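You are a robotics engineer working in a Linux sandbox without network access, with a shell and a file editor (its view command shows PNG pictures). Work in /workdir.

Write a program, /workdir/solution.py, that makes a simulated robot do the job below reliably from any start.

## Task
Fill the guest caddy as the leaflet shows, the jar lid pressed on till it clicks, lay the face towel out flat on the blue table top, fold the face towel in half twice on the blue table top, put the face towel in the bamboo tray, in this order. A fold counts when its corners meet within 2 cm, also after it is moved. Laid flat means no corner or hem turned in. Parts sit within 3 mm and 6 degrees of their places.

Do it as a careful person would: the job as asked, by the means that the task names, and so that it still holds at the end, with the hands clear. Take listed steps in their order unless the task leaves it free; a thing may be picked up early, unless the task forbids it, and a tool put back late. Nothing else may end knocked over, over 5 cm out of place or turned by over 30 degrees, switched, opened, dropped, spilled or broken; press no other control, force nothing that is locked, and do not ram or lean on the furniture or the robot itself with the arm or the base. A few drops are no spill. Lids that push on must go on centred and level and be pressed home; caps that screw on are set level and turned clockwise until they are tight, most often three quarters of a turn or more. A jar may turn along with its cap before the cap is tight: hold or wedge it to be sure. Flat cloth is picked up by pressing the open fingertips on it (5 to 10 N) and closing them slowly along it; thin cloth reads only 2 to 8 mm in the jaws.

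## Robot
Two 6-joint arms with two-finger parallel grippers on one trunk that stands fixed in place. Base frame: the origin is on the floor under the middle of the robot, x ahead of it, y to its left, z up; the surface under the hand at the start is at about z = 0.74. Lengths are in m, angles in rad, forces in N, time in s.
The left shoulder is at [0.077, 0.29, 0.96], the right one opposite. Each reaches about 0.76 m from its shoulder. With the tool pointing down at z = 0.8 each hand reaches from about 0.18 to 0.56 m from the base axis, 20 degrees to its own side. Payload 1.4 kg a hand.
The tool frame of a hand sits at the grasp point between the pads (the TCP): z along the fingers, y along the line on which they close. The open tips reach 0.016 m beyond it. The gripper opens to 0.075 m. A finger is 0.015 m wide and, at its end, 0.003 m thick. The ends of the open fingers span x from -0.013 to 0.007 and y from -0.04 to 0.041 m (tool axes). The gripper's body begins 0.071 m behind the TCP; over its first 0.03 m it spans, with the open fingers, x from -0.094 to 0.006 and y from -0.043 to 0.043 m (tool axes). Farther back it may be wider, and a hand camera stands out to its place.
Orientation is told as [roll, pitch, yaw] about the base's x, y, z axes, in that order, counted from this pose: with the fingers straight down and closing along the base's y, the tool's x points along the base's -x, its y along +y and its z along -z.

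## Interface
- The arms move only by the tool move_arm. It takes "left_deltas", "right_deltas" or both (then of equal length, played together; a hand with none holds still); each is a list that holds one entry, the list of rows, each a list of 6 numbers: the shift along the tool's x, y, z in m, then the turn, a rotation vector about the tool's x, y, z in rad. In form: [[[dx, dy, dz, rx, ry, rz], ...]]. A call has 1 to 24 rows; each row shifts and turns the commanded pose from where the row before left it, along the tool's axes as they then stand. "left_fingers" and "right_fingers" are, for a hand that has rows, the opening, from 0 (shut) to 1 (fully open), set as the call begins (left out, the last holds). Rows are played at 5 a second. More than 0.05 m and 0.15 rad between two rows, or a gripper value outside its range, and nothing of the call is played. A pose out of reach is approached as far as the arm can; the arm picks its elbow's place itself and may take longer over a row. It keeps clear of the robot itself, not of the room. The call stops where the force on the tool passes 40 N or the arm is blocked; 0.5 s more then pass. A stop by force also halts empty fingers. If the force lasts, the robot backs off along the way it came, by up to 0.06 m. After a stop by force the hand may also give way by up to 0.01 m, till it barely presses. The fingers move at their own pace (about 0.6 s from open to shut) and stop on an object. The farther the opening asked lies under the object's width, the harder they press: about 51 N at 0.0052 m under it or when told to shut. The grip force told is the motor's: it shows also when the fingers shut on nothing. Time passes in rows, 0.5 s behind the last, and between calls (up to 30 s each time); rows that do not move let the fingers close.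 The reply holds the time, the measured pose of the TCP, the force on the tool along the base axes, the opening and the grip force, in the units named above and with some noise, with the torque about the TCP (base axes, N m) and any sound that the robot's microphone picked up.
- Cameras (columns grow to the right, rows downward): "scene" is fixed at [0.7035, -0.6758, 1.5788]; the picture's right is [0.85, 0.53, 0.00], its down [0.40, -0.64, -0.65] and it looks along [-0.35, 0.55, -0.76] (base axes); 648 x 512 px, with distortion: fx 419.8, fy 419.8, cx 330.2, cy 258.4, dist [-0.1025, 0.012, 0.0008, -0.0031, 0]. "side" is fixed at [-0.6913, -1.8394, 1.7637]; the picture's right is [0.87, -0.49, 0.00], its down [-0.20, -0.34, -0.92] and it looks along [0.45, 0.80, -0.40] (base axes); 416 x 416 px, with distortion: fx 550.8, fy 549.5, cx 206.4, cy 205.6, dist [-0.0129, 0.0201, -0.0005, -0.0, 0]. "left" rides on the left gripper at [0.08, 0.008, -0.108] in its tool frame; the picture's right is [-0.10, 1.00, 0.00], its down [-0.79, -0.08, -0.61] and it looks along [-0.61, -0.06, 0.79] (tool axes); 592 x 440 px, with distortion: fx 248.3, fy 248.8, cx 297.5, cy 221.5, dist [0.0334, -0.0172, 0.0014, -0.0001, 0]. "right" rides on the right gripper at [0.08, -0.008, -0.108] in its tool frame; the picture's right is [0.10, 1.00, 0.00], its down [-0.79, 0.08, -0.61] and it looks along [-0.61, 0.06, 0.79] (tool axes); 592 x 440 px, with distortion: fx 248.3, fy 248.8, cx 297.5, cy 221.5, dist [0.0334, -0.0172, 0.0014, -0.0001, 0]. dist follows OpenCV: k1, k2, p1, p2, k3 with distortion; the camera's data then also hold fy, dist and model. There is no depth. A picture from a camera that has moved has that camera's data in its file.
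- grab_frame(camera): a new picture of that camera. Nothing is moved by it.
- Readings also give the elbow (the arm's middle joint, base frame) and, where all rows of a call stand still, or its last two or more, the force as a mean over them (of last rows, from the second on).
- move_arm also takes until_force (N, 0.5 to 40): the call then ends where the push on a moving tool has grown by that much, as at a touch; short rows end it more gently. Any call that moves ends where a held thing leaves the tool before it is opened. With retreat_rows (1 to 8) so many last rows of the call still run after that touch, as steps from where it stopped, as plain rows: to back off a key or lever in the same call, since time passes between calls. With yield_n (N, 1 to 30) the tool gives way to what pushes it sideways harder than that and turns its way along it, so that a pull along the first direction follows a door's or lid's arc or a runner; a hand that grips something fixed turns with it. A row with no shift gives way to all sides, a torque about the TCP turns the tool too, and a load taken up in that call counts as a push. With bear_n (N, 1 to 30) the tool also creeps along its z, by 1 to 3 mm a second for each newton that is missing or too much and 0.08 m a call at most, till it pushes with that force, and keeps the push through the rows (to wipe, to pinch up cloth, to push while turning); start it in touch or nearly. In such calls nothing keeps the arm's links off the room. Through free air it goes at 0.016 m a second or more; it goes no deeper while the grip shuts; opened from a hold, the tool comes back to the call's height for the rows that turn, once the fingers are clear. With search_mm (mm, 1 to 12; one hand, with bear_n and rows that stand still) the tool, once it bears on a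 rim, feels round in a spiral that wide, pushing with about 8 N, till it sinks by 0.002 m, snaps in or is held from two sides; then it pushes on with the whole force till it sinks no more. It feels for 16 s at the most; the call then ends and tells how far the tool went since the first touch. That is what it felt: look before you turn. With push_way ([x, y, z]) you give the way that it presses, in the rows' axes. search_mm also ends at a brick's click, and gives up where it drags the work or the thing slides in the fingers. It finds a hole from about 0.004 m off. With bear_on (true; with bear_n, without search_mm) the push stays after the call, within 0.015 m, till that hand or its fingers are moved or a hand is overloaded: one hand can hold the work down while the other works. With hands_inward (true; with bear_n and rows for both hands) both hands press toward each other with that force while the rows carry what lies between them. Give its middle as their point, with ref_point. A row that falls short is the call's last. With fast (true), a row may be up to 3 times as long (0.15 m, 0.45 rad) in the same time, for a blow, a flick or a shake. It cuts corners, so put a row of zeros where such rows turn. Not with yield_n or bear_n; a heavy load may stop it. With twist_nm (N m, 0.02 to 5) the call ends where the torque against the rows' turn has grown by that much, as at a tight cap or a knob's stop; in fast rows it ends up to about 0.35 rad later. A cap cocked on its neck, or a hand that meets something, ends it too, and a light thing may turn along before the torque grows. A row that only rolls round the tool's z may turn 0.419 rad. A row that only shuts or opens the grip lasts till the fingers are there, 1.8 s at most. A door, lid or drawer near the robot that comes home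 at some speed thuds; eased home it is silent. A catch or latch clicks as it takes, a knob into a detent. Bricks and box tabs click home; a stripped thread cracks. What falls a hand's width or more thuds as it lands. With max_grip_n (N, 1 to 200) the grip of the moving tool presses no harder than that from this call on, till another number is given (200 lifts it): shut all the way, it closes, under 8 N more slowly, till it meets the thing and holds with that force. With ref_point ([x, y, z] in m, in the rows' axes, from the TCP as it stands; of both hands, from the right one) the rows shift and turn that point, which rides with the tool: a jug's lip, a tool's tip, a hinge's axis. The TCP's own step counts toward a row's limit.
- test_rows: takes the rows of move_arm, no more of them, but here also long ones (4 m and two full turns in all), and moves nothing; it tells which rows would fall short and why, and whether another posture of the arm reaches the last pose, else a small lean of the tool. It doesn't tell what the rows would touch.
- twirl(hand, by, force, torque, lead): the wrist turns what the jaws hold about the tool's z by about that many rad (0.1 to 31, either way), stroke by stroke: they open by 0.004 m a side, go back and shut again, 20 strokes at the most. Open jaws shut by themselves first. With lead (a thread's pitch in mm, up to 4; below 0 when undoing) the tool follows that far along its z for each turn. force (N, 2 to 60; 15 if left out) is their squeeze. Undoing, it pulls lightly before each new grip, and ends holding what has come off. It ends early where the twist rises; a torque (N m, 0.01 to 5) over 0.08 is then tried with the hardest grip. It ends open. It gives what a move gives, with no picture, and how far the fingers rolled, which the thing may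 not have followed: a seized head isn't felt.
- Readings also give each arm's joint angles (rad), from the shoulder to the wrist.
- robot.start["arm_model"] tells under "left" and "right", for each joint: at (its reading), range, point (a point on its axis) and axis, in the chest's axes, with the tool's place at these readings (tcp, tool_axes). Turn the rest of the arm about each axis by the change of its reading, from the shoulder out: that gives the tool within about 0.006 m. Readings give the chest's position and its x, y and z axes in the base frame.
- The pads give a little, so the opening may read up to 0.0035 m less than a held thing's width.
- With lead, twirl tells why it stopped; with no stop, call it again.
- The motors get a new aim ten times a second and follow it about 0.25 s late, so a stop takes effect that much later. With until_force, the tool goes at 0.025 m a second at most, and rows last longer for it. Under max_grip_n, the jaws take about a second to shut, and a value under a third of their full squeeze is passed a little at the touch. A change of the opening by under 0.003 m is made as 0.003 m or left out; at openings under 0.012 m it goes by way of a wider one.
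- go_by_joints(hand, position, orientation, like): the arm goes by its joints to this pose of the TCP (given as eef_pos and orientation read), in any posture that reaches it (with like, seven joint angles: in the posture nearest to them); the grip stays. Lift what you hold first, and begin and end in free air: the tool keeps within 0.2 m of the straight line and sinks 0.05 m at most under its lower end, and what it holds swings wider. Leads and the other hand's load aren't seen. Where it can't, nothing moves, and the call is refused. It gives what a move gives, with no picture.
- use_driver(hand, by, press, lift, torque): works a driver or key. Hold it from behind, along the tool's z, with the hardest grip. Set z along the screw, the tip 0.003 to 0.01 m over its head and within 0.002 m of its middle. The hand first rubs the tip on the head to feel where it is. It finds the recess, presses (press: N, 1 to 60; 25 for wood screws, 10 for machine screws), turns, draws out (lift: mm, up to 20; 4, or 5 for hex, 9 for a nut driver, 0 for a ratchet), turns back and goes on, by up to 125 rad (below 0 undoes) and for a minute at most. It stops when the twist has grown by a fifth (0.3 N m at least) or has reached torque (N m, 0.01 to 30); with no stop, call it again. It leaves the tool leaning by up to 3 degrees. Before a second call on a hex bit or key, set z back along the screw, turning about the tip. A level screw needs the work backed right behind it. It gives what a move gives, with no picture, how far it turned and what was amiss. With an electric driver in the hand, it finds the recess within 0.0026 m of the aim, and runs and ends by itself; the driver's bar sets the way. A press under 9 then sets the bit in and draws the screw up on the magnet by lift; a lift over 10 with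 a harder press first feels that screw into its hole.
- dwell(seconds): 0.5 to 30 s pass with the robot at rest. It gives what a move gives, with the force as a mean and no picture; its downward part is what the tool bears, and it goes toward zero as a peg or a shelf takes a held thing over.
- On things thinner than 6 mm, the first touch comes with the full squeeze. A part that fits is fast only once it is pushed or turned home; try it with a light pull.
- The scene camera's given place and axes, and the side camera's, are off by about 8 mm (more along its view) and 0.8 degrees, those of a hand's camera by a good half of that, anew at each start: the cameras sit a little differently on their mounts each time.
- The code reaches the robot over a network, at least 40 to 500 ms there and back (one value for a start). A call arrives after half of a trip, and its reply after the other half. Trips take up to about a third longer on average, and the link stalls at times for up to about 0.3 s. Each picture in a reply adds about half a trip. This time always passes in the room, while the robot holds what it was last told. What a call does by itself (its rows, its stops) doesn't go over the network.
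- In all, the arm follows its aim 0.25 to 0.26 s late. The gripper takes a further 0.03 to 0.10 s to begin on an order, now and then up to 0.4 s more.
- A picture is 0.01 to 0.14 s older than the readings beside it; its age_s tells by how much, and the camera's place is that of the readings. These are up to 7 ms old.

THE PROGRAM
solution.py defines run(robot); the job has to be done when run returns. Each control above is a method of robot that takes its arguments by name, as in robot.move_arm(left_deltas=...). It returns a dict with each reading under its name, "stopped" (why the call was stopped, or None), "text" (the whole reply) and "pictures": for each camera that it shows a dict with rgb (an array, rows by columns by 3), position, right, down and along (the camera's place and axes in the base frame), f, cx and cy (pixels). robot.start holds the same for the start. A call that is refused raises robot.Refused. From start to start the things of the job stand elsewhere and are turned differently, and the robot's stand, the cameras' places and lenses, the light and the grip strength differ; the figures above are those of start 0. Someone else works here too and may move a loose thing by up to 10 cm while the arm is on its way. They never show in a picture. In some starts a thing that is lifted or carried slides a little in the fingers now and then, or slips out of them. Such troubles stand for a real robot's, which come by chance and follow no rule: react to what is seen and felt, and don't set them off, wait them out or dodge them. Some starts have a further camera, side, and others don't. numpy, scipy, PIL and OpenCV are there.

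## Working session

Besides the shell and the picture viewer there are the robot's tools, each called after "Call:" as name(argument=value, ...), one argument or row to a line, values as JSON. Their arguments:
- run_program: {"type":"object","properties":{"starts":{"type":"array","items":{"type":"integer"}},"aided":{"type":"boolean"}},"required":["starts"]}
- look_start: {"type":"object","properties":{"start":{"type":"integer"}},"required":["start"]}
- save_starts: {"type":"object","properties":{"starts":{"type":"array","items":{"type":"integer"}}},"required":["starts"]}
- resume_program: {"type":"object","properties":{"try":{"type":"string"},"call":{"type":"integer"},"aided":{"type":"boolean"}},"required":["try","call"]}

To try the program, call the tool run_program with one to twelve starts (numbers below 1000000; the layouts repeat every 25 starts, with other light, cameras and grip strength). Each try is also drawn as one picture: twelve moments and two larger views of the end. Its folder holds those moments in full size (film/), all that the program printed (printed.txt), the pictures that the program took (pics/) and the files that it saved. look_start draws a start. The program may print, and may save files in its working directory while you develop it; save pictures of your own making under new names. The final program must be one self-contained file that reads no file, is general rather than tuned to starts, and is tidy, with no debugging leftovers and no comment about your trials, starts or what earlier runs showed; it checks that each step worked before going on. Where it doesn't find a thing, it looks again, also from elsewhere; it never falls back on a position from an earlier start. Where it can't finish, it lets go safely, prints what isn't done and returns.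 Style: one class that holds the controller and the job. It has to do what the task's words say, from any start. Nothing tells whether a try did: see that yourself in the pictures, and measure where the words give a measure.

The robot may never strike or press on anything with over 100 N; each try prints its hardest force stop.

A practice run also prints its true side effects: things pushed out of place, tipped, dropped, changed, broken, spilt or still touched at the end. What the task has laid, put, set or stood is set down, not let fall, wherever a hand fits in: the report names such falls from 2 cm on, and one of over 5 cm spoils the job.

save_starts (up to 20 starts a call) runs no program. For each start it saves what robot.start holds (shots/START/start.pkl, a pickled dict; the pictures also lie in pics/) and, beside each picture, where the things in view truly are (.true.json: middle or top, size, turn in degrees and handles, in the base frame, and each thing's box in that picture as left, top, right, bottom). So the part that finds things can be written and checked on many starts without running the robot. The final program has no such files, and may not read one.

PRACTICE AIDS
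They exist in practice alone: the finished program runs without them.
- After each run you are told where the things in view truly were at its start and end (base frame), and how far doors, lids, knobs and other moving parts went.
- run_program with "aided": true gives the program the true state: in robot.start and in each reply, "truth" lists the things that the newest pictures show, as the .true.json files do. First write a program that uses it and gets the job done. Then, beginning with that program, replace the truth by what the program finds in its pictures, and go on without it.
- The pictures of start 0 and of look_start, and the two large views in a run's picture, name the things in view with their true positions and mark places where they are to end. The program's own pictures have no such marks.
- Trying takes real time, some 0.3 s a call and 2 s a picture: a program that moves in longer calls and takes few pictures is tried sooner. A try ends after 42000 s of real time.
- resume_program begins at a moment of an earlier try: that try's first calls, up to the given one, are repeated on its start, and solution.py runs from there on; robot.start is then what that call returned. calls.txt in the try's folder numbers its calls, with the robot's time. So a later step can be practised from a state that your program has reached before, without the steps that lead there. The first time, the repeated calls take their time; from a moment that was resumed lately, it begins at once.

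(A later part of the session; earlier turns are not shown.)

```bash
cd /workdir; cp -r src /tmp/src_old; cp -r src dev/src_old_api; cat > /tmp/e.py <<'EOF'
import sys; sys.path.insert(0,'dev')
from ed import edit
edit('src/10_geom.py',
 ('''    """Axes of a hand that faces the way of yaw and whose fingers lean ahead by pitch."""
    return yawed(yaw) @ rot([0.0, -pitch, 0.0]) @ rot([roll, 0.0, 0.0]) @ DOWN''',
 '''    """Axes of a hand that faces the way of yaw; its fingers point ahead by pitch, left by roll."""
    return yawed(yaw) @ rot([roll, 0.0, 0.0]) @ rot([0.0, -pitch, 0.0]) @ DOWN'''))
edit('src/37_body.py',
 ('def tip_at(xy, z, axes):', None, '''def tip_at(tip, axes):
    """The pose that puts the fingers' ends at a place."""
    return tip - axes @ TIP, axes


def raised(pose, height):
    return pose[0] + height * UP, pose[1]


def pose_of(spot):
    return tip_at(spot.tip, tool_axes(*spot.attitude))


def plan_cost(plan):
    return sum(option.cost for option in plan.values())
'''))
edit('src/35_cloth.py',
 ('def near_corner(view, corner):', 'def quadrangle(cloth):', '''def near_corner(view, corner):
    """A sharp corner of a single layer, as a near view shows it."""
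    cloth = cloth_outline([view])
    if cloth is not None:
        other = min(cloth_corners(cloth), key=lambda c: norm(c.xy - corner.xy), default=None)
        if other and norm(other.xy - corner.xy) < 0.035:
            return other.xy
        if norm(cloth.points - corner.xy).min() < 0.012:
            return corner.xy
    raise Trouble("the towel is not where it was seen")


def square_corner(view, corner, z=CLOTH):
    """Where the outermost edges of all layers would meet at a corner, as a near view shows it."""
    cloth, xy = cloth_outline([view], z), corner.xy
    sides = unit(corner.inward + np.outer([1.0, -1.0], turned_left(corner.inward)))
    for window in (0.08, 0.06, 0.05):
        local = np.empty((0, 2)) if cloth is None else (cloth.points[cloth.seen] - xy) @ sides.T
        local = local[(np.abs(local) < window).all(1)]
        if len(local) < 50:
            raise Trouble("the towel is not where it was seen")
        xy = xy + np.percentile(local, 8, axis=0) @ sides
    return xy


'''),
 ('def flat_corners(cloth):', 'def swung(', '''def neat_corners(cloth, folds, slack=0.0):
    """The corners, from near left by way of near right, of a towel that lies flat or is neatly
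    folded so many times; else None."""
    shape, (sides, short, long, stray) = quadrangle(cloth), FOLDED[folds]
    if (shape is None or cloth.seen.mean() < 0.9 or shape.misfit > stray + slack
            or shape.missing.max() > 1.2 * stray + slack):
        return None
    extra = shape.sides - np.tile(sides, 2)
    return shape.corners if -short - slack < extra.min() and extra.max() < long + slack else None


'''),
 ('\n\ndef arc(first', None, ''),
 ('PLAN = np.moveaxis', '''# After no, one and two folds: the towel's sides, by how much they may be too short and too long,
# and how far its outline may stray from them.
FOLDED = [((TOWEL, TOWEL), 0.012, 0.03, 0.012), ((TOWEL, 0.147), 0.015, 0.02, 0.016),
          ((0.15, 0.15), 0.02, 0.025, 0.02)]
PLAN = np.moveaxis'''))
EOF
python /tmp/e.py; tail -15 src/35_cloth.py
cat > src/70_towel.py <<'EOF'

    # ------------------------------------------------------------------------ handling cloth

    def see_towel(self, points, z=CLOTH):
        """The towel's whole outline, from as many places as that takes; it is expected at points."""
        views, cloth = [], None
        for hand in ("right", "left") * 3:
            wider = points + 0.02 * unit(points - points.mean(0))
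            self.park(OTHER[hand])
            self.travel({hand: self.vantage(hand, np.insert(wider, 2, TABLE, 1))}, OPENING)
            views.append(self.look(hand))
            cloth = cloth_outline(views, z)
            if cloth is None:
                points = self.towel_place() + [0.03, 0.15 * (len(views) % 3 - 1)]
            elif cloth.seen.mean() < 0.985:
                points = cloth.points[~cloth.seen][::5]
            elif len(views) < 2 and all(neat_corners(cloth, n) is None for n in range(3)):
                points = cloth.points[::20]
            else:
                break
        if cloth is None:
            raise Trouble("cannot find the towel")
        low, high = cloth.points.min(0), cloth.points.max(0)
        self.heap = solid(at((low + high) / 2, TABLE), np.eye(3), (*(high - low) / 2, 0.04))
        return cloth

    def towel_place(self):
        """Corners of the freest square for the flat towel: near left, near right, far right and
        far left."""
        solids, best = self.solids(), (-np.inf, None)
        columns = [Record(**{**vars(box), "half": box.half + 0.1 * UP}) for box in solids]
        square = TOWEL / 2 * np.array([[-1, 1], [-1, -1], [1, -1], [1, 1]])
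        sheet = block(square[1:3, 0] + [0.0, DRAG / 2], square[2:, 1], (0.0, 0.0), 0.02)
        shoulders = np.array([self.arms[hand].points[0, :2] for hand in HANDS + HANDS[::-1]])
        front = max(self.table_front + 0.01, STAND.half[0] + 0.03)
        wanted = [0.025 if box is self.leaflet else 0.02 + 1.3 * box.half[2] for box in solids]
        for x, y, yaw in product(front + np.arange(0.15, 0.21, 0.005), np.arange(-0.3, 0.15, 0.007),
                                 (0.0, -0.1, 0.1, -0.2)):
            corners = square @ yawed(yaw)[:2, :2].T + [x, y]
            far = norm(corners - shoulders).max()
            value = min(corners[:, 0].min() - front, 0.022) - 0.4 * max(far - 0.62, 0.0) \
                - 0.01 * far - 0.04 * abs(yaw)
            if value > best[0]:
                room = gaps(sheet @ yawed(yaw).T + [x, y, CLOTH], columns)
                value -= (0.4 * np.maximum(wanted - room, 0) + 2 * np.maximum(0.008 - room, 0)).sum()
                best = max(best, (value, corners), key=lambda option: option[0])
        return best[1]

    def tip(self, hand):
        p, axes = self.pose(hand)
        return p + axes @ TIP

    def attitude(self, hand):
        """Yaw, pitch and roll of a hand."""
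        p, axes = self.pose(hand)
        yaw, roll, back = Rotation.from_matrix(axes @ DOWN).as_euler("ZXY")
        return np.array([self.facing(hand, p, yaw), -back, roll])

    def facing(self, hand, p, yaw):
        """The same yaw, counted within half a turn of the arm's bearing."""
        return self.bearing(hand, p) + wrap(yaw - self.bearing(hand, p))

    def spot(self, hand, corners, tip, yaw, roll=0.0, opening=PINCH, pitches=PITCHES, but=()):
        """The fingers' ends at a place by some corners, the hand as upright as can be; or None."""
        yaw = self.facing(hand, tip, yaw)
        for pitch in sorted(pitches, key=abs):
            if self.room(hand, tip_at(tip, tool_axes(yaw, pitch, roll)), opening, 0.04,
                         self.solids(*but)) > 0.006:
                return Record(corners=[Record(**vars(corner)) for corner in corners], tip=tip,
                              attitude=np.array([yaw, pitch, roll]),
                              cost=abs(pitch) + 0.1 * abs(yaw - self.bearing(hand, tip)))
        return None

    def aloft(self, hand, tips, attitudes):
        """Poses with the fingers' ends at the tips, leaning where the arm needs it."""
        def pose(i, lean):
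            across = turned_left(unit(tips[i][:2] - self.arms[hand].points[0, :2]))
            return tip_at(tips[i], rot(-lean * at(across, 0.0)) @ tool_axes(*attitudes[i]))

        def least_lean(i):
            leans = sorted(np.arange(-0.6, 1.5, 0.1), key=abs)
            for solids in (self.solids("tray"), []):
                for lean in leans:
                    if self.room(hand, pose(i, lean), 0.01, 0.0, solids) > 0.005:
                        return lean
            return 0.0

        leans = np.array([least_lean(i) for i in range(len(tips))])
        slope = 0.1 * np.abs(np.arange(len(tips))[:, None] - np.arange(len(tips)))
        leans = np.maximum((leans - slope).max(1), 0.0) + np.minimum((leans + slope).min(1), 0.0)
        return [pose(i, lean) for i, lean in enumerate(leans)]

    def carry(self, lines, attitudes, step, **options):
        """Takes the fingers' ends along lines of as many points, in step with each other, while
        each hand turns evenly to an attitude."""
        lines = {hand: np.array([self.tip(hand), *line]) for hand, line in lines.items()}
        turns = {hand: (self.attitude(hand), attitudes[hand]) for hand in lines}
        run = np.cumsum([0.0, *np.max([norm(np.diff(line, axis=0)) for line in lines.values()], 0)])
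        count = max(run[-1] / step, *(norm(last - first) / 0.12 for first, last in turns.values()))
        shares = np.linspace(0.0, 1.0, int(count) + 2)[1:]
        stop = self.move({hand: self.aloft(
            hand, np.column_stack([np.interp(shares * run[-1], run, values) for values in line.T]),
            turns[hand][0] + np.outer(shares, turns[hand][1] - turns[hand][0]))
            for hand, line in lines.items()}, step=0.07, **options)
        if stop:
            raise Trouble(stop)

    def sight(self, spots, finder, opening=PINCH):
        """Looks at the spots' corners from just above, and moves the spots along with them."""
        for _ in range(2):
            self.travel({hand: self.aloft(
                hand, [at(np.mean([c.xy + INSET * c.inward for c in spot.corners], 0), CLOTH + 0.055)],
                [spot.attitude * [1, 1, 0]])[0] for hand, spot in spots.items()}, opening)
            moved = 0.0
            for hand, spot in spots.items():
                view = self.look(hand)
                for corner in spot.corners:
                    shift = finder(view, corner) - corner.xy
                    corner.xy, moved = corner.xy + shift, max(moved, norm(shift))
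                    spot.tip = spot.tip + at(shift / len(spot.corners), 0.0)
            if moved < 0.015:
                break

    def press_on(self, poses, opening, force, over):
        """Sets open fingers down at poses, from a well found place so high over them."""
        self.move({hand: [raised(pose, 0.04), raised(pose, over)] for hand, pose in poses.items()},
                  step=0.02, fingers=dict.fromkeys(poses, opening))
        for hand, pose in poses.items():
            self.settle(hand, raised(pose, over), 0.0015, 2)
        stop = self.move({hand: [pose] for hand, pose in poses.items()}, step=0.008, press=force,
                         rest=1)
        if stop:
            raise Trouble(stop)

    def holds_cloth(self, hand):
        return 0.0017 < self.reading[hand + "_opening"] < 0.02

    def pinch(self, spots, finder=near_corner):
        """Presses the open fingers on the cloth and shuts them; after a miss, farther in."""
        for _ in range(3):
            self.sight(spots, finder)
            poses = {hand: pose_of(spot) for hand, spot in spots.items()}
            self.press_on(poses, PINCH, 6.0, 0.03)
            self.grip(dict.fromkeys(spots, 0.0), max_grip_n=50.0)
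            self.move({hand: [raised(pose, 0.015)] for hand, pose in poses.items()}, step=0.01)
            spots = {hand: spot for hand, spot in spots.items() if not self.holds_cloth(hand)}
            if not spots:
                return
            self.withdraw(spots)
            for spot in spots.values():
                spot.tip = spot.tip + at(0.005 * np.mean([c.inward for c in spot.corners], 0), 0.0)
        raise Trouble("missed the towel")

    def scoop(self, corner, inward, far, layers, opening, roll):
        """The right hand takes all layers at an edge, so far from its corner: the hand leans, and
        its lower finger slides along the table and under the edge as the fingers shut."""
        hand, thickness = "right", LAYER * layers
        along = unit(corner.inward - (corner.inward @ inward) * inward)
        spot = self.spot(hand, [corner], at(corner.xy + far * along, TABLE),
                         heading(inward) - np.pi / 2, roll, opening, but=["tray"])
        if spot is None:
            raise Trouble("no way to take the towel's edge")
        self.park("left")
        self.sight({hand: spot}, partial(square_corner, z=TABLE + thickness / 2 + 0.002), OPENING)
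        p, axes = pose_of(spot)
        self.press_on({hand: (p + at(-0.007 * inward, 0.0) + opening / 2 * axes[:, 1], axes)},
                      opening, 7.0, thickness + 0.004)
        shut = p + at(opening / 2 * inward, 0.8 * thickness - 0.002) + 0.002 * axes[:, 1]
        q = reach(self.true_arm(hand), shut, axes)[0]
        way = q + self.give(hand, q, -7.0 * UP) - self.aims[hand]
        stop = self.play({hand: self.aims[hand] + np.outer(np.linspace(0.2, 1.0, 5), way)},
                         {hand: 0.0}, max_grip_n=50.0)
        if stop or not self.holds_cloth(hand):
            raise Trouble(stop or "missed the towel's edge")
        spot.far = (self.tip(hand)[:2] - spot.corners[0].xy) @ along
        return spot

    def let_slip(self, outwards, opening=0.03):
        """Opens the fingers a little and draws them off the cloth, so far outwards and then up."""
        self.grip(dict.fromkeys(outwards, opening), rows=2)
        self.carry({hand: [self.tip(hand) + at(share * way, rise)
                           for share, rise in ((0.45, 0.003), (1.0, 0.015), (1.3, 0.06))]
                    for hand, way in outwards.items()},
                   {hand: self.attitude(hand) for hand in outwards}, 0.009)

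    def withdraw(self, hands):
        """Opens the fingers and lifts the hands clear of the cloth."""
        self.grip(dict.fromkeys(hands, PINCH), rows=2)
        self.move({hand: [self.lifted(hand, self.pose(hand), 0.84)] for hand in hands}, step=0.02)

    def put_cloth_down(self, square):
        """Draws out over the square what still hangs from the hands, and lets go of it."""
        hanging = [hand for hand in HANDS if self.holds_cloth(hand) and self.tip(hand)[2] > TABLE + 0.04]
        lines, ahead = {}, unit(square[3] - square[0])
        for hand, corner in zip(HANDS, corners_of(square)):
            xy, height = corner.xy + 0.06 * corner.inward, min(self.tip(hand)[2] - TABLE, 0.24)
            lines[hand] = [at(xy + height * ahead, self.tip(hand)[2]), at(xy, TABLE + 0.02)]
        with suppress(Trouble):
            if hanging:
                self.carry({hand: lines[hand] for hand in hanging},
                           {hand: self.attitude(hand) * [1, 0, 0] for hand in hanging}, 0.02)
        with suppress(Trouble):
            self.withdraw(HANDS)

    # ------------------------------------------------------------------------ spreading the towel

    def take_spot(self, hand, corner, twist, inset=INSET, but=()):
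        tip = at(corner.xy + (inset + 0.005 * np.cos(2 * twist)) * corner.inward, CLOTH)
        return self.spot(hand, [corner], tip, heading(corner.inward) + SIDE[hand] * twist, but=but)

    def put_spot(self, hand, corner, twist):
        """Where a hand that took a corner with this twist has it just above its place."""
        yaw = heading(corner.inward) + SIDE[hand] * twist
        shutting = yawed(yaw)[:2, 1]
        across = 1.4 * (shutting @ corner.inward) * shutting
        tip = at(corner.xy + (INSET + 0.003) * corner.inward + BITE * across, TABLE + 0.015)
        spot = self.spot(hand, [corner], tip, yaw, opening=0.025)
        return spot and Record(**vars(spot), outward=-0.018 * across)

    def pair(self, options):
        """The cheapest of each hand's options that keep the arms apart on their way; or None."""
        shares = np.linspace(0.0, 1.0, 4)
        for plan in sorted((dict(zip(options, choice)) for choice in product(*options.values())),
                           key=plan_cost):
            takes, puts = ([getattr(plan[hand], end) for hand in HANDS] for end in ("take", "put"))
            lines = swung([spot.tip for spot in takes], [spot.tip for spot in puts], shares)
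            if all(self.apart({hand: tip_at(at(line[i], CLOTH), tool_axes(
                    *take.attitude + share * (put.attitude - take.attitude)))
                    for hand, line, take, put in zip(HANDS, lines, takes, puts)}, PINCH) > 0.012
                   for i, share in enumerate(shares)):
                return plan
        return None

    def plan_lay(self, hem, square):
        """How the hands take a hem and lay it along the near side of the square; or None."""
        plans = []
        for flip in (1, -1):
            options = {hand: [] for hand in HANDS}
            for hand, end, goal in zip(HANDS, hem.ends[::flip], corners_of(square)):
                for twist, cost in TWISTS.items():
                    take = self.take_spot(hand, end, twist)
                    put = take and self.put_spot(hand, goal, twist)
                    if put:
                        options[hand].append(Record(
                            take=take, put=put, cost=cost + take.cost + put.cost + 0.3 * (flip < 0)))
            plans.append(self.pair(options))
        return min(filter(None, plans), key=plan_cost, default=None)

    def best_lay(self, cloth, square):
        """The plan for the surest hem, and of these the one that needs the least turn; or None."""
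        best = (5.0, None)
        for hem in hems(cloth)[:8]:
            turn = wrap(heading(hem.ends[1].xy - hem.ends[0].xy) - heading(square[1] - square[0]))
            doubt = hem.doubt + 0.5 * abs(turn)
            plan = doubt < best[0] - 0.3 and self.plan_lay(hem, square)
            if plan and doubt + 0.4 * plan_cost(plan) < best[0]:
                best = doubt + 0.4 * plan_cost(plan), plan
        return best[1]

    def lay(self, plan, square):
        """Lifts the towel by a hem till it hangs, and draws it out on the table towards the robot."""
        takes, puts = ({hand: getattr(plan[hand], end) for hand in HANDS} for end in ("take", "put"))
        ahead = unit(square[3] - square[0])
        lengths = {hand: (square[3] - puts[hand].tip[:2]) @ ahead for hand in HANDS}

        def over(hand, far, height):
            return at(puts[hand].tip[:2] + far * ahead, TABLE + height)

        self.pinch(takes)
        lines = swung([self.tip(hand) for hand in HANDS], [over(hand, 0.12, 0.0) for hand in HANDS],
                      (0.0, 0.3, 0.65, 1.0))
        tops = {hand: np.array([(self.bearing(hand, over(hand, 0.3, 0.0)) + 2 * put.attitude[0]) / 3,
                                0.0, 0.0]) for hand, put in puts.items()}
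        self.carry({hand: [*map(at, line, TABLE + np.array([0.06, 0.11, 0.15, 0.19])),
                           over(hand, 0.2, 0.33), over(hand, lengths[hand] + DRAG, 0.32)]
                    for hand, line in zip(HANDS, lines)}, tops, 0.025, rest=3)
        self.carry({hand: [over(hand, *station) for station in (
            (length + DRAG, length + 0.03), (length + DRAG, length - 0.005),
            (length - 0.025, length - 0.04), (0.05, 0.04), (0.02, 0.02), (0.0, 0.015))]
            for hand, length in lengths.items()}, {hand: puts[hand].attitude for hand in HANDS}, 0.02)
        self.let_slip({hand: put.outward for hand, put in puts.items()})

    def shake_out(self, cloth, square, skip):
        """Lifts the towel by one corner and draws it across the square, which brings others to
        light; skip passes over so many of the likeliest corners."""
        corners = sorted(cloth_corners(cloth), key=lambda corner: corner.doubt)
        corners += [Record(xy=xy, inward=unit(cloth.middle - xy)) for xy in cloth.points[::120]]
        for corner in np.roll(corners, -skip):
            hands = sorted(HANDS, key=lambda hand: norm(self.arms[hand].points[0, :2] - corner.xy))
            for hand, twist in product(hands, TWISTS):
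                take = self.take_spot(hand, corner, twist, INSET + 0.008, ["tray"])
                if take:
                    self.park(OTHER[hand])
                    self.pinch({hand: take})
                    xy = self.tip(hand)[:2]
                    self.carry({hand: [at(xy + share * (cloth.middle - xy), TABLE + height)
                                       for share, height in ((0.3, 0.15), (0.7, 0.36))]},
                               {hand: np.array([self.bearing(hand, square.mean(0)), 0.0, 0.0])}, 0.025)
                    return self.put_cloth_down(square)
        raise Trouble("no way to take the towel")

    # ------------------------------------------------------------------------ folding the towel

    def fold_once(self, flat, square, bias=0.0045):
        """Both hands lift the towel by the middles of its sides and lay it down doubled, its
        crease towards the robot.  Gives the corners where it is to be expected."""
        corners, spots = corners_of(flat), {}
        away = unit(flat[2:].sum(0) - flat[:2].sum(0))
        for hand, ends in zip(HANDS, ([0, 3], [1, 2])):
            inward = -SIDE[hand] * turned_left(away)
            tip = at(flat[ends].mean(0) + 0.025 * inward + bias * away, CLOTH)
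            spots[hand] = self.spot(hand, [corners[i] for i in ends], tip, heading(inward),
                                    pitches=(0.3, 0.45, 0.6, 0.7, -0.8))
        if not all(spots.values()):
            raise Trouble("no way to take the towel's sides")
        self.pinch(spots, square_corner)
        ahead, span = unit(square[3] - square[0]), norm(self.tip("left") - self.tip("right"))
        left = turned_left(ahead)
        crease = square[:2].mean(0) + max(STAND.half[0] + 0.155 - square[:2, 0].min(), 0.0) * ahead

        def along(*stations):
            return {hand: [at(crease + SIDE[hand] * span / 2 * left + far * ahead, TABLE + height)
                           for far, height in stations] for hand in HANDS}

        def leaning(roll):
            return {hand: np.array([heading(ahead) - SIDE[hand] * np.pi / 2, spot.attitude[1],
                                    SIDE[hand] * roll]) for hand, spot in spots.items()}

        lines = swung([self.tip(hand) for hand in HANDS], [*map(min, along((0.17, 0.0)).values())],
                      (0.0, 0.0, 0.3, 0.65, 1.0))
        self.carry({hand: [*map(at, line, TABLE + np.array([0.06, 0.15, 0.165, 0.165, 0.165]))]
                    for hand, line in zip(HANDS, lines)}, leaning(0.0), 0.015, rest=3)
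        self.carry(along((0.16, 0.14), (0.115, 0.1)), leaning(0.42), 0.012)
        self.carry(along((0.055, 0.045), (0.025, 0.028), (0.005, 0.018)), leaning(0.7), 0.012)
        self.let_slip({hand: -0.025 * ahead + SIDE[hand] * 0.012 * left for hand in HANDS})
        return crease + TOWEL / 2 * np.array([left, -left, ahead - left, ahead + left])

    def fold_again(self, half, square, roll=0.25, opening=0.048, lean=0.8, put_roll=0.5, inside=0.026):
        """The right hand lifts the doubled towel by its right end, lays the other end where that
        was, and goes to the left and back till the ends meet."""
        hand, left = "right", unit(half[[0, 3]].sum(0) - half[1:3].sum(0))
        ahead = -turned_left(left)
        corner = Record(xy=half[2], inward=unit(left - ahead))
        spot = self.scoop(corner, left, norm(half[2] - half[1]) / 2 - 0.005, 2, opening, roll)
        corner = spot.corners[0]

        def lead(stations, roll, step, **options):
            start = corner.xy - spot.far * ahead
            self.carry({hand: [at(start + far * left, TABLE + height) for far, height in stations]},
                       {hand: np.array([*spot.attitude[:2], roll])}, step, **options)

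        lead([(0.03, 0.06), (0.1, 0.2), (0.13, 0.315)], 0.0, 0.02)
        corner.xy = corner.xy + 0.045 * left
        lead([(0.0, 0.315)], -lean, 0.02, rest=3)
        lead([(0.0, 0.28), (0.065, 0.245), (0.205, 0.125)], -lean, 0.012)
        lead([(0.195, 0.125)], 0.0, 0.012)
        corner.xy = square_corner(self.look(hand), corner)
        angles = np.linspace(1.45, 0.4, 7)
        lead([*zip(0.143 - 0.135 * np.cos(angles), 0.012 + 0.122 * np.sin(angles))], put_roll, 0.012)
        lead([(inside, 0.035), (inside, 0.02)], put_roll, 0.008)
        self.let_slip({hand: -0.028 * left}, 0.024)
        return corner.xy + TOWEL / 2 * np.array([left - ahead, -ahead, 0 * ahead, left])

    def put_in_tray(self, quarter, square, far=0.055, put_roll=0.5):
        """Lifts the folded towel by its open side and draws it out in the tray."""
        hand, left = "right", unit(quarter[[0, 3]].sum(0) - quarter[1:3].sum(0))
        corner = Record(xy=quarter[2], inward=unit(left + turned_left(left)))
        self.travel({hand: self.lifted(hand, (self.things["tray"].p + [-0.07, 0.0, 0.22],
                                              tool_axes(0.0, 0.1)), 0.0)}, OPENING)
        if "tray" not in self.look(hand).landmarks:
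            del self.things["tray"]
            self.find(["tray"], [hand])
        spot = self.scoop(corner, left, far, 4, 0.052, 0.45)
        tip, tray = self.tip(hand), self.things["tray"]
        self.carry({hand: [tip + at(far * left, height) for far, height in
                           ((0.02, 0.06), (0.07, 0.14), (0.09, 0.18))]},
                   {hand: spot.attitude * [1, 1, 0.5]}, 0.015)
        ahead = yawed(wrap(heading(tray.axes[:, 0]), np.pi / 2))[:2, 0]
        start = tray.p[:2] - (norm(quarter[2] - quarter[1]) / 2 - spot.far) * turned_left(ahead)

        def lead(stations, roll, step, **options):
            self.carry({hand: [at(start + far * ahead, TABLE + height) for far, height in stations]},
                       {hand: np.array([heading(ahead) - np.pi / 2, 0.0, roll])}, step, **options)

        lead([(0.085, 0.19)], 0.3, 0.02, rest=3)
        lead([(0.085, 0.16), (0.055, 0.115), (-0.005, 0.06), (-0.035, 0.035), (-0.052, 0.027)],
             put_roll, 0.012)
        self.let_slip({hand: -0.024 * ahead})
        return tray.p[:2] + ring(0.1, 0.1, 0.0, 0.0, 4)[:, :2]

    def in_tray(self, cloth):
        tray = self.things["tray"]
        return np.abs((cloth.points - tray.p[:2]) @ tray.axes[:2, :2]).max() < 0.108

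    def do_towel(self):
        """Goes on from the farthest state that the towel shows, of those that it was brought to."""
        steps = (self.fold_once, self.fold_again, self.put_in_tray)
        square = self.towel_place()
        points, brought, spoilt, areas = square + [0.04, 0.0], 0, 0, []
        for _ in range(30):
            try:
                cloth = self.see_towel(points, CLOTH + (0.0, 0.003, 0.008, 0.012)[brought])
                points, slack = cloth.points[::20], 0.004 * spoilt
                if brought == 3 and self.in_tray(cloth):
                    if spoilt > 3 or neat_corners(cloth, 2, slack + 0.008) is not None:
                        return
                for folds in range(min(brought, 2), -1, -1):
                    corners = neat_corners(cloth, folds, slack * bool(folds))
                    if corners is not None and not self.in_tray(cloth):
                        brought, areas = folds + 1, []
                        points = steps[folds](corners, square)
                        break
                else:
                    spoilt, brought, square = spoilt + bool(brought), 0, self.towel_place()
                    areas.append(cloth.area)
                    stuck = len(areas) % 3 == 0 and areas[-1] < min(areas[-2] + 0.004, 0.07)
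                    plan, points = not stuck and self.best_lay(cloth, square), square
                    if plan:
                        self.lay(plan, square)
                    else:
                        self.shake_out(cloth, square, len(areas) // 3)
            except Trouble as trouble:
                print("Towel:", trouble)
                self.put_cloth_down(square)
        raise Trouble("the towel is not folded and in the tray")
EOF
python - <<'EOF'
import sys; sys.path.insert(0,'dev')
from ed import edit
edit('src/00_head.py',('from itertools','from contextlib import suppress\nfrom functools import partial\nfrom itertools'))
edit('src/35_cloth.py',('PINCH = 0.042','LAYER = 0.006           # how much each layer adds where the cloth lies loosely\nPINCH = 0.042'))
edit('src/50_core.py',('self.leaflet = self.cloth = self.heap','self.leaflet = self.heap'))
EOF
dev/build.sh
```

```text
    if (shape is None or cloth.seen.mean() < 0.9 or shape.misfit > stray + slack
            or shape.missing.max() > 1.2 * stray + slack):
        return None
    extra = shape.sides - np.tile(sides, 2)
    return shape.corners if -short - slack < extra.min() and extra.max() < long + slack else None


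def swung(first, last, shares):
    """The two ends of a hem on their way from one place to another, at shares of that way."""
    (a, b), (c, d), shares = np.array(first)[:, :2], np.array(last)[:, :2], np.array(shares)
    angles = heading(b - a) + shares * wrap(heading(d - c) - heading(b - a))
    lengths = norm(b - a) + shares * (norm(d - c) - norm(b - a))
    half = (lengths / 2 * np.array([np.cos(angles), np.sin(angles)])).T
    middles = (a + b + np.outer(shares, c + d - a - b)) / 2
    return middles - half, middles + half
1894 solution.py
```

```bash
cd /workdir; python - <<'EOF'
import sys; sys.path.insert(0,'dev')
from ed import edit
edit('src/70_towel.py',('''        lines = swung([self.tip(hand) for hand in HANDS], [*map(min, along((0.17, 0.0)).values())],
                      (0.0, 0.0, 0.3, 0.65, 1.0))''','''        lines = swung([self.tip(hand) for hand in HANDS],
                      [line[0] for line in along((0.17, 0.0)).values()], (0.0, 0.0, 0.3, 0.65, 1.0))'''))
EOF
cat dev/sim.py | head -30
cat > dev/t_dry.py <<'EOF'
from t_flip import *
import traceback
def dry(J):
    "perfect kinematic tracking; notes leans and gaps"
    J.reading=dict(J.reading); J.notes=[]; J.gap=1; J.rows_n=0
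    def play(aims,fingers=None,**o):
        for i in range(len(next(iter(aims.values())))):
            for h,a in aims.items(): J.aims[h]=np.array(a[i])
            J.gap=min(J.gap,arms_gap(J.arms,J.aims,.03)); J.rows_n+=1
        for h in aims:
            q=J.aims[h]; p,ax=forward(J.arms[h],q)[:2]
            J.reading[h+'_eef_pos']=p; J.reading[h+'_orientation']=Rotation.from_matrix(ax@DOWN).as_euler('xyz')
            full=np.array(J.reading[h+'_joint angles'],float); full[J.arms[h].used]=q; J.reading[h+'_joint angles']=full
        for h,w in (fingers or {}).items(): J.reading[h+'_opening']=max(w,.004)
    J.play=play; J.look=lambda h:Record(landmarks=['tray','caddy']); J.give=lambda h,q,f:np.zeros(6)
    al=J.aloft
    def aloft(h,tips,atts):
        r=al(h,tips,atts); lean=max(norm(rotvec(a@tool_axes(*t).T)) for (p,a),t in zip(r,atts))
        bad=sum(not J.reaches(h,p,opening=.01) for p in r)
        if lean>.05 or bad: J.notes.append('%s%d:%.1f%s'%(h[0],J.step,lean,'!%d'%bad if bad else ''))
        J.step+=1; return r
    J.aloft=aloft
    sp=J.spot
    def spot(h,*a,**k):
        r=sp(h,*a,**k); J.notes.append('%s p%s'%(h[0],r and r.attitude[1])); return r
    J.spot=spot
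import lib
LAG[:]=0
square_corner=lambda v,c,z=0:c.xy
GuestCaddyJob.scoop.__globals__['square_corner']=square_corner
if __name__=='__main__':
  for s in [int(a) for a in sys.argv[1:]] or [1,2,3,5,7,12,14,17,18,19,21,22]:
    J=full_job(s); dry(J); sq=J.towel_place(); pts=sq; print(s,'front %.3f'%J.table_front,'near',sq[0],sq[1])
    for f in (J.fold_once,J.fold_again,J.put_in_tray):
        J.notes=[];J.step=0;J.gap=1;J.rows_n=0;t0=time.time()
        try: pts=f(pts,sq); pts=np.roll(pts,-np.argmin(pts@[1,-1]),0)
        except Trouble as e: J.notes.append('TROUBLE %s'%e)
        print('   ',f.__name__[:9],' '.join(J.notes),'gap %.3f rows %d cpu %.1f'%(J.gap,J.rows_n,time.time()-t0))
        if 'TROUBLE' in ''.join(J.notes): break
        J.park('left','right')
EOF
cd dev; timeout 550 python t_dry.py
```

```text
# dry run of solution.py on a kinematic fake to catch crashes before the first picture-dependent step
import sys; sys.path.insert(0,'/workdir/dev')
from t_plan import *
J,T=true_job(int(sys.argv[1]))
class Kin:
    Refused=RuntimeError
    def __init__(s,J): s.J=J; s.n=0; s.rows=0
    def move_arm(s,**k):
        r=dict(s.J.reading); s.n+=1
        for h in HANDS:
            p,a=s.J.read_pose(h); q=s.J.angles(h); rows=k.get(h+'_deltas',[[]])[0]
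            for row in rows: p,a=p+a@row[:3],a@rot(row[3:]); q=inverse(s.J.arms[h],p,a,q)[0]
            r[h+'_eef_pos']=p; r[h+'_orientation']=Rotation.from_matrix(a@DOWN).as_euler('xyz'); r[h+'_joint angles']=np.insert(q,2,0)
            if h+'_fingers' in k: r[h+'_opening']=k[h+'_fingers']*.075
        s.rows+=max(len(k.get(h+'_deltas',[[]])[0]) for h in HANDS); r['stopped']=None
        return r
J.robot=Kin(J); J.look=lambda h:Record(hand=h); J.place_camera=lambda v:0
if __name__=='__main__':
    t0=time.time(); J.survey(HANDS); print(J.robot.n,J.robot.rows,time.time()-t0); J.park('right')
    for n in SEATS:
        P=J.plan_hold(n,J.seat(n)); pose=J.hold_pose(n,J.things[n],P.yaw,P.pitch); J.travel({'left':raised(pose,HOLDS[n].rise)},.075)
        th=J.things[n]; J.held[n]=Record(hand='left',p=(th.p-pose[0])@pose[1],axes=pose[1].T@yawed(P.yaw))
        J.travel({'left':raised(J.carry_pose(n,J.seat(n),P.put_yaw),.03)}); del J.held[n]; J.things[n]=J.seat(n)
        print(n,J.robot.n,J.robot.rows,round(time.time()-t0,1))
1 front 0.255 near [0.29 0.  ] [ 0.29 -0.29]
    fold_once l p0.3 r p0.3 l2:0.2 r7:0.2 r9:0.1 gap 0.048 rows 77 cpu 1.9
    fold_agai r p0.0 r1:0.4 r2:0.7 r3:0.6 gap 0.255 rows 121 cpu 2.9
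    put_in_tr r p0.0 gap 0.426 rows 97 cpu 1.7
2 front 0.255 near [0.29 0.1 ] [ 0.29 -0.2 ]
    fold_once l p0.3 r p0.3 r9:0.1 gap 0.033 rows 77 cpu 1.8
    fold_agai r p0.0 r1:0.4 r2:0.9 r3:0.8 r4:0.1 gap 0.187 rows 121 cpu 3.5
    put_in_tr r p0.0 gap 0.340 rows 97 cpu 1.7
3 front 0.155 near [0.28 0.11] [ 0.22 -0.18]
    fold_once l p0.3 r p0.3 l2:0.3 gap 0.065 rows 82 cpu 2.0
    fold_agai r p0.0 r1:0.4 r2:1.0 r3:0.9 r4:0.2 gap 0.233 rows 121 cpu 3.3
    put_in_tr r p0.0 gap 0.358 rows 91 cpu 1.4
5 front 0.305 near [0.34 0.1 ] [ 0.34 -0.2 ]
    fold_once l p0.3 r p0.3 l2:0.1 r9:0.1 gap 0.088 rows 76 cpu 1.8
    fold_agai r p0.0 r1:0.4 r2:0.9 r3:0.8 r4:0.2 gap 0.199 rows 121 cpu 3.1
    put_in_tr r p0.0 r1:0.1 gap 0.350 rows 98 cpu 1.8
7 front 0.205 near [ 0.24 -0.05] [ 0.24 -0.35]
    fold_once l p0.3 r p0.3 l2:0.3 r7:0.1 r9:0.1 gap 0.088 rows 84 cpu 2.7
    fold_agai r p0.0 r1:0.4 r2:0.6 r3:0.4 gap 0.296 rows 123 cpu 2.8
    put_in_tr r p0.0 gap 0.477 rows 97 cpu 2.0
12 front 0.205 near [0.24 0.15] [ 0.24 -0.15]
    fold_once l p0.3 r p0.3 gap 0.069 rows 80 cpu 1.5
    fold_agai r p0.0 r1:0.5 r2:1.0 r3:0.9 r4:0.2 gap 0.158 rows 122 cpu 3.5
    put_in_tr r p0.0 r1:0.1 gap 0.301 rows 97 cpu 1.6
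14 front 0.255 near [ 0.29 -0.05] [ 0.29 -0.34]
    fold_once l p0.3 r p0.3 l2:0.3 r7:0.1 r9:0.1 gap 0.088 rows 79 cpu 2.1
    fold_agai r p0.0 r1:0.4 r2:0.6 r3:0.5 gap 0.291 rows 123 cpu 2.3
    put_in_tr r p0.0 r2:0.1 gap 0.471 rows 100 cpu 1.6
17 front 0.155 near [0.22 0.05] [ 0.22 -0.24]
    fold_once l p0.3 r p0.3 l2:0.1 r7:0.1 r9:0.1 gap 0.071 rows 81 cpu 1.8
    fold_agai r p0.0 r1:0.4 r2:0.8 r3:0.7 gap 0.220 rows 121 cpu 3.1
    put_in_tr r p0.0 gap 0.383 rows 96 cpu 1.6
18 front 0.155 near [0.22 0.  ] [ 0.22 -0.29]
    fold_once l p0.3 r p0.3 l2:0.2 r7:0.2 r9:0.1 gap 0.086 rows 81 cpu 1.8
    fold_agai r p0.0 r1:0.4 r2:0.7 r3:0.6 gap 0.255 rows 121 cpu 3.1
    put_in_tr r p0.0 gap 0.426 rows 96 cpu 1.6
19 front 0.305 near [ 0.34 -0.05] [ 0.34 -0.34]
    fold_once l p0.6 r p0.3 l2:0.1 r7:0.1 gap 0.089 rows 75 cpu 1.8
    fold_agai r p0.0 r1:0.4 r2:0.6 r3:0.5 gap 0.297 rows 123 cpu 2.6
    put_in_tr r p0.0 r2:0.3 gap 0.477 rows 101 cpu 1.6
21 front 0.255 near [0.29 0.15] [ 0.29 -0.15]
    fold_once l p0.3 r p0.3 gap 0.070 rows 77 cpu 1.5
    fold_agai r p0.0 r1:0.5 r2:1.0 r3:0.9 r4:0.2 gap 0.158 rows 122 cpu 3.4
    put_in_tr r p0.0 r1:0.1 gap 0.301 rows 98 cpu 1.7
22 front 0.305 near [0.34 0.  ] [ 0.34 -0.29]
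    fold_once l p0.3 r p0.3 l2:0.2 r7:0.1 r9:0.1 gap 0.087 rows 77 cpu 2.1
    fold_agai r p0.0 r1:0.4 r2:0.7 r3:0.6 gap 0.264 rows 122 cpu 3.0
    put_in_tr r p0.0 r2:0.2 gap 0.434 rows 100 cpu 1.7
```

```bash
cd /workdir; cat dev/see.sh dev/lg.sh dev/snaps.sh; python - <<'EOF'
import pickle
D=pickle.load(open('runs/015_start1/log.pkl','rb')); s=D['start']; print([k for k in s]); print({k:v for k,v in s['pictures']['left'].items() if k not in('rgb',)}.keys()); print(s['text'][-300:])
EOF
grep -rn "getcwd" dev/*.py runs/*/solution.py | head -3
```

```text
#!/bin/bash
# see.sh RUN_start: hand pictures over scene snapshots
cd /workdir; dev/snaps.sh $1 '' ${2:-7} ${3:-190}; cp view/a.png view/b.png; python dev/hp.py $1 ${4:-6} ${5:-0.75} ${6:-0.07} "${7:-[150,50,450,330]}"; python dev/stack.py
#!/bin/bash
# lg.sh RUN pattern width starts...
r=$1; pat=$2; w=$3; shift 3
for d in /workdir/runs/${r}_start*; do s=${d##*start}; if [ $# -gt 0 ] && [[ ! " $* " =~ " $s " ]]; then continue; fi; echo "== $s"; grep -E "$pat" $d/log.txt | sed 's/array//g; s/np.float64//g; s/, /,/g' | cut -c1-$w; done
#!/bin/bash
# snaps.sh RUN_start [regex] [cols] [size]: scene crops at each logged snapshot
cd /workdir; r=${1/_/_start}
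a=$(grep -E "^\[[0-9]+ [0-9]+\] (${2:-pinched|hang|up|top|over|landing|laid|free|end}) \[\[" runs/$r/log.txt | sed -E "s/^\[([0-9]+) .*/$1:\1/")
python dev/t_sc.py ${3:-4} ${4:-300} $a $5
['stopped', 'text', 'time_s', 'left_eef_pos', 'left_orientation', 'left_wrist_force', 'left_moment', 'left_opening', 'left_finger_force', 'left_joint angles', 'left_elbow', 'right_eef_pos', 'right_orientation', 'right_wrist_force', 'right_moment', 'right_opening', 'right_finger_force', 'right_joint angles', 'right_elbow', 'chest position', 'chest axes', 'truth', 'pictures', 'arm_model']
dict_keys(['position', 'right', 'down', 'along', 'f', 'cx', 'cy', 'fy', 'dist', 'model', 'age_s'])
-0.2, 1.3]
right_moment: [0.04, 0.02, 0.0]
right_opening: 0.0749
right_finger_force: 0.1
right_joint angles: [0.532, 0.257, 0.0, 1.511, 1.368, 1.559, 0.527]
right_elbow: [0.1351, -0.2559, 1.2149]
chest position: [0.0001, 0.0001, 0.9601]
chest axes: [[1.0, 0.0, 0.0], [0.0, 1.0, 0.0], [0.0, 0.0, 1.0]]
```

```bash
cd /workdir; python - <<'EOF'
import sys; sys.path.insert(0,'dev')
from ed import edit
edit('src/70_towel.py',
 ('def scoop(self, corner, inward, far, layers, opening, roll):','def scoop(self, corner, inward, far, layers, opening, roll, last_roll, depth):'),
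 ('''        shut = p + at(opening / 2 * inward, 0.8 * thickness - 0.002) + 0.002 * axes[:, 1]
        q = reach(self.true_arm(hand), shut, axes)[0]''','''        spot.attitude[2] = last_roll
        axes = tool_axes(*spot.attitude)
        shut = spot.tip + at(depth * inward, 0.8 * thickness - 0.002) + 0.002 * axes[:, 1]
        q = reach(self.true_arm(hand), *tip_at(shut, axes))[0]'''),
 ('roll=0.25, opening=0.048, lean=0.8, put_roll=0.5, inside=0.026):','grip=(0.048, 0.25, 0.25, 0.024), lean=0.0, put_roll=0.5, inside=0.026):'),
 ('2, opening, roll)','2, *grip)'),('4, 0.052, 0.45)','4, 0.052, 0.45, 0.45, 0.026)'),
 ('''        lead([(0.195, 0.125)], 0.0, 0.012)
''','''        if lean:
            lead([(0.195, 0.125)], 0.0, 0.012)
'''))
EOF
cat > dev/xw.py <<'EOF'

import os, re, functools, zlib
def im(v): return (np.asarray(v) * 1000).round().astype(int).tolist()
def jaws(J): return mm([J.reading[h + '_opening'] for h in HANDS])
def tw(J):
    J.robot.grab_frame(camera='scene'); t = J.robot.thing('face towel')
    return None if t is None else np.array(t['own_corners'])
def rel(J, tag):
    c = tw(J)
    if c is None: return log(tag, 'no truth')
    d = norm(c[:, None, :2] - c[:, :2])
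    log(tag, im(c), 'open', J.robot.thing('face towel')['lies_open'], 'near', im(np.sort(d, 1)[:, 1]), 'wide', im(d.max()), jaws(J), [im(J.tip(h)) for h in HANDS if J.tip(h)[2] < .795])
    return c
STEP = ['', 0]
def stage(name, tag):
    f = getattr(GuestCaddyJob, name)
    def g(J, *a, **k):
        STEP[:] = tag, 0
        if tag == 'lay': log('LAY', {h: (im(o.take.tip[:2]), o.take.attitude[:2].round(2).tolist(), o.put.attitude[:2].round(2).tolist()) for h, o in a[0].items()})
        else: log('STEP', tag)
        try: return f(J, *a, **k)
        except Trouble as e: log('TROUBLE', tag, e); raise
        finally: rel(J, tag + '.end')
    setattr(GuestCaddyJob, name, g)
for n, t in dict(lay='lay', shake_out='shake', fold_once='f1', fold_again='f2', put_in_tray='tray', put_cloth_down='down').items(): stage(n, t)
def after(name, tags):
    f = getattr(GuestCaddyJob, name)
    def g(J, *a, **k):
        r = f(J, *a, **k); STEP[1] += 1
        if STEP[0] in tags and inspect.stack()[1].function != 'let_slip': rel(J, '%s.%s%d' % (STEP[0], name[0], STEP[1]))
        return r
    setattr(GuestCaddyJob, name, g)
after('pinch', ('lay', 'f1', 'shake')); after('scoop', ('f2', 'tray')); after('carry', ('f2', 'tray'))
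def _seen(J, cl, *a):
    q = quadrangle(cl); rel(J, 'look')
    return f"neat {[n for n in range(3) if neat_corners(cl, n) is not None]} seen {cl.seen.mean():.2f} area {cl.area:.4f} " + (f"{im(q.corners)} sides {im(q.sides)} missing {im(q.missing)} misfit {im(q.misfit)}" if q else '') + f" hems {[round(float(h.doubt), 1) for h in hems(cl)[:3]]}"
spy('see_towel', _seen)
def _logged(f):
    def g(v, c, *a, **k):
        r = f(v, c, *a, **k); log('near', v.hand, im(r), im(r - c.xy)); return r
    return g
near_corner = _logged(near_corner); square_corner = _logged(square_corner)
def start_number(robot):
    m = re.search(r'start(\d+)', os.getcwd()); log('cwd', os.getcwd())
    return int(m.group(1)) if m else zlib.crc32(repr(robot.start['left_joint angles']).encode() + repr(robot.start['right_eef_pos']).encode())
def vary(name, **k):
    log('VARIANT', name, k); setattr(GuestCaddyJob, name, functools.partialmethod(getattr(GuestCaddyJob, name), **k))
def towel_job(robot):
    J = GuestCaddyJob(robot)
    J.find(['caddy', 'tray'], HANDS)
    for n in SEATS:
        t = true_of(J, n)
        if t: J.things[n] = Record(p=t[0], axes=yawed(t[1]))
    return J
EOF
cat > dev/x6.py <<'EOF'
GRIPS = [(.048, .25, .25, .024), (.03, .42, .42, .016), (.036, .33, .7, .024), (.036, .33, .33, .03), (.03, .42, .7, .024)]
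def main(robot):
    n = start_number(robot); g = GRIPS[(n // 25 + n % 25) % len(GRIPS)]
    vary('fold_again', grip=g, inside=g[3] + .002)
    J = towel_job(robot); tries = [0]; see = J.see_towel
    def limited(*a):
        tries[0] += 1
        if tries[0] > 8: raise SystemError('enough')
        return see(*a)
    J.see_towel = limited
    J.do_towel(); J.park(*HANDS); rel(J, 'END')
run = tapped(main)
EOF
sed -i 's/pinched|hang|up|top|over|landing|laid|free|end/[a-z0-9]+\\.[a-z0-9]+|END/' dev/snaps.sh
dev/build.sh dev/spy.py dev/xw.py dev/x6.py; cd dev; timeout 200 python t_dry.py 1 19; python -m pyflakes ../solution.py 2>/dev/null | head
```

```text
2050 solution.py
1 front 0.255 near [0.29 0.  ] [ 0.29 -0.29]
    fold_once l p0.3 r p0.3 l2:0.2 r7:0.2 r9:0.1 gap 0.048 rows 77 cpu 1.5
    fold_agai r p0.0 r1:0.4 r2:0.3 gap 0.317 rows 109 cpu 1.5
    put_in_tr r p0.0 gap 0.426 rows 97 cpu 1.5
19 front 0.305 near [ 0.34 -0.05] [ 0.34 -0.34]
    fold_once l p0.6 r p0.3 l2:0.1 r7:0.1 gap 0.089 rows 75 cpu 1.5
    fold_agai r p0.0 r1:0.4 r2:0.4 gap 0.368 rows 109 cpu 1.6
    put_in_tr r p0.0 r2:0.3 gap 0.477 rows 101 cpu 1.7
```

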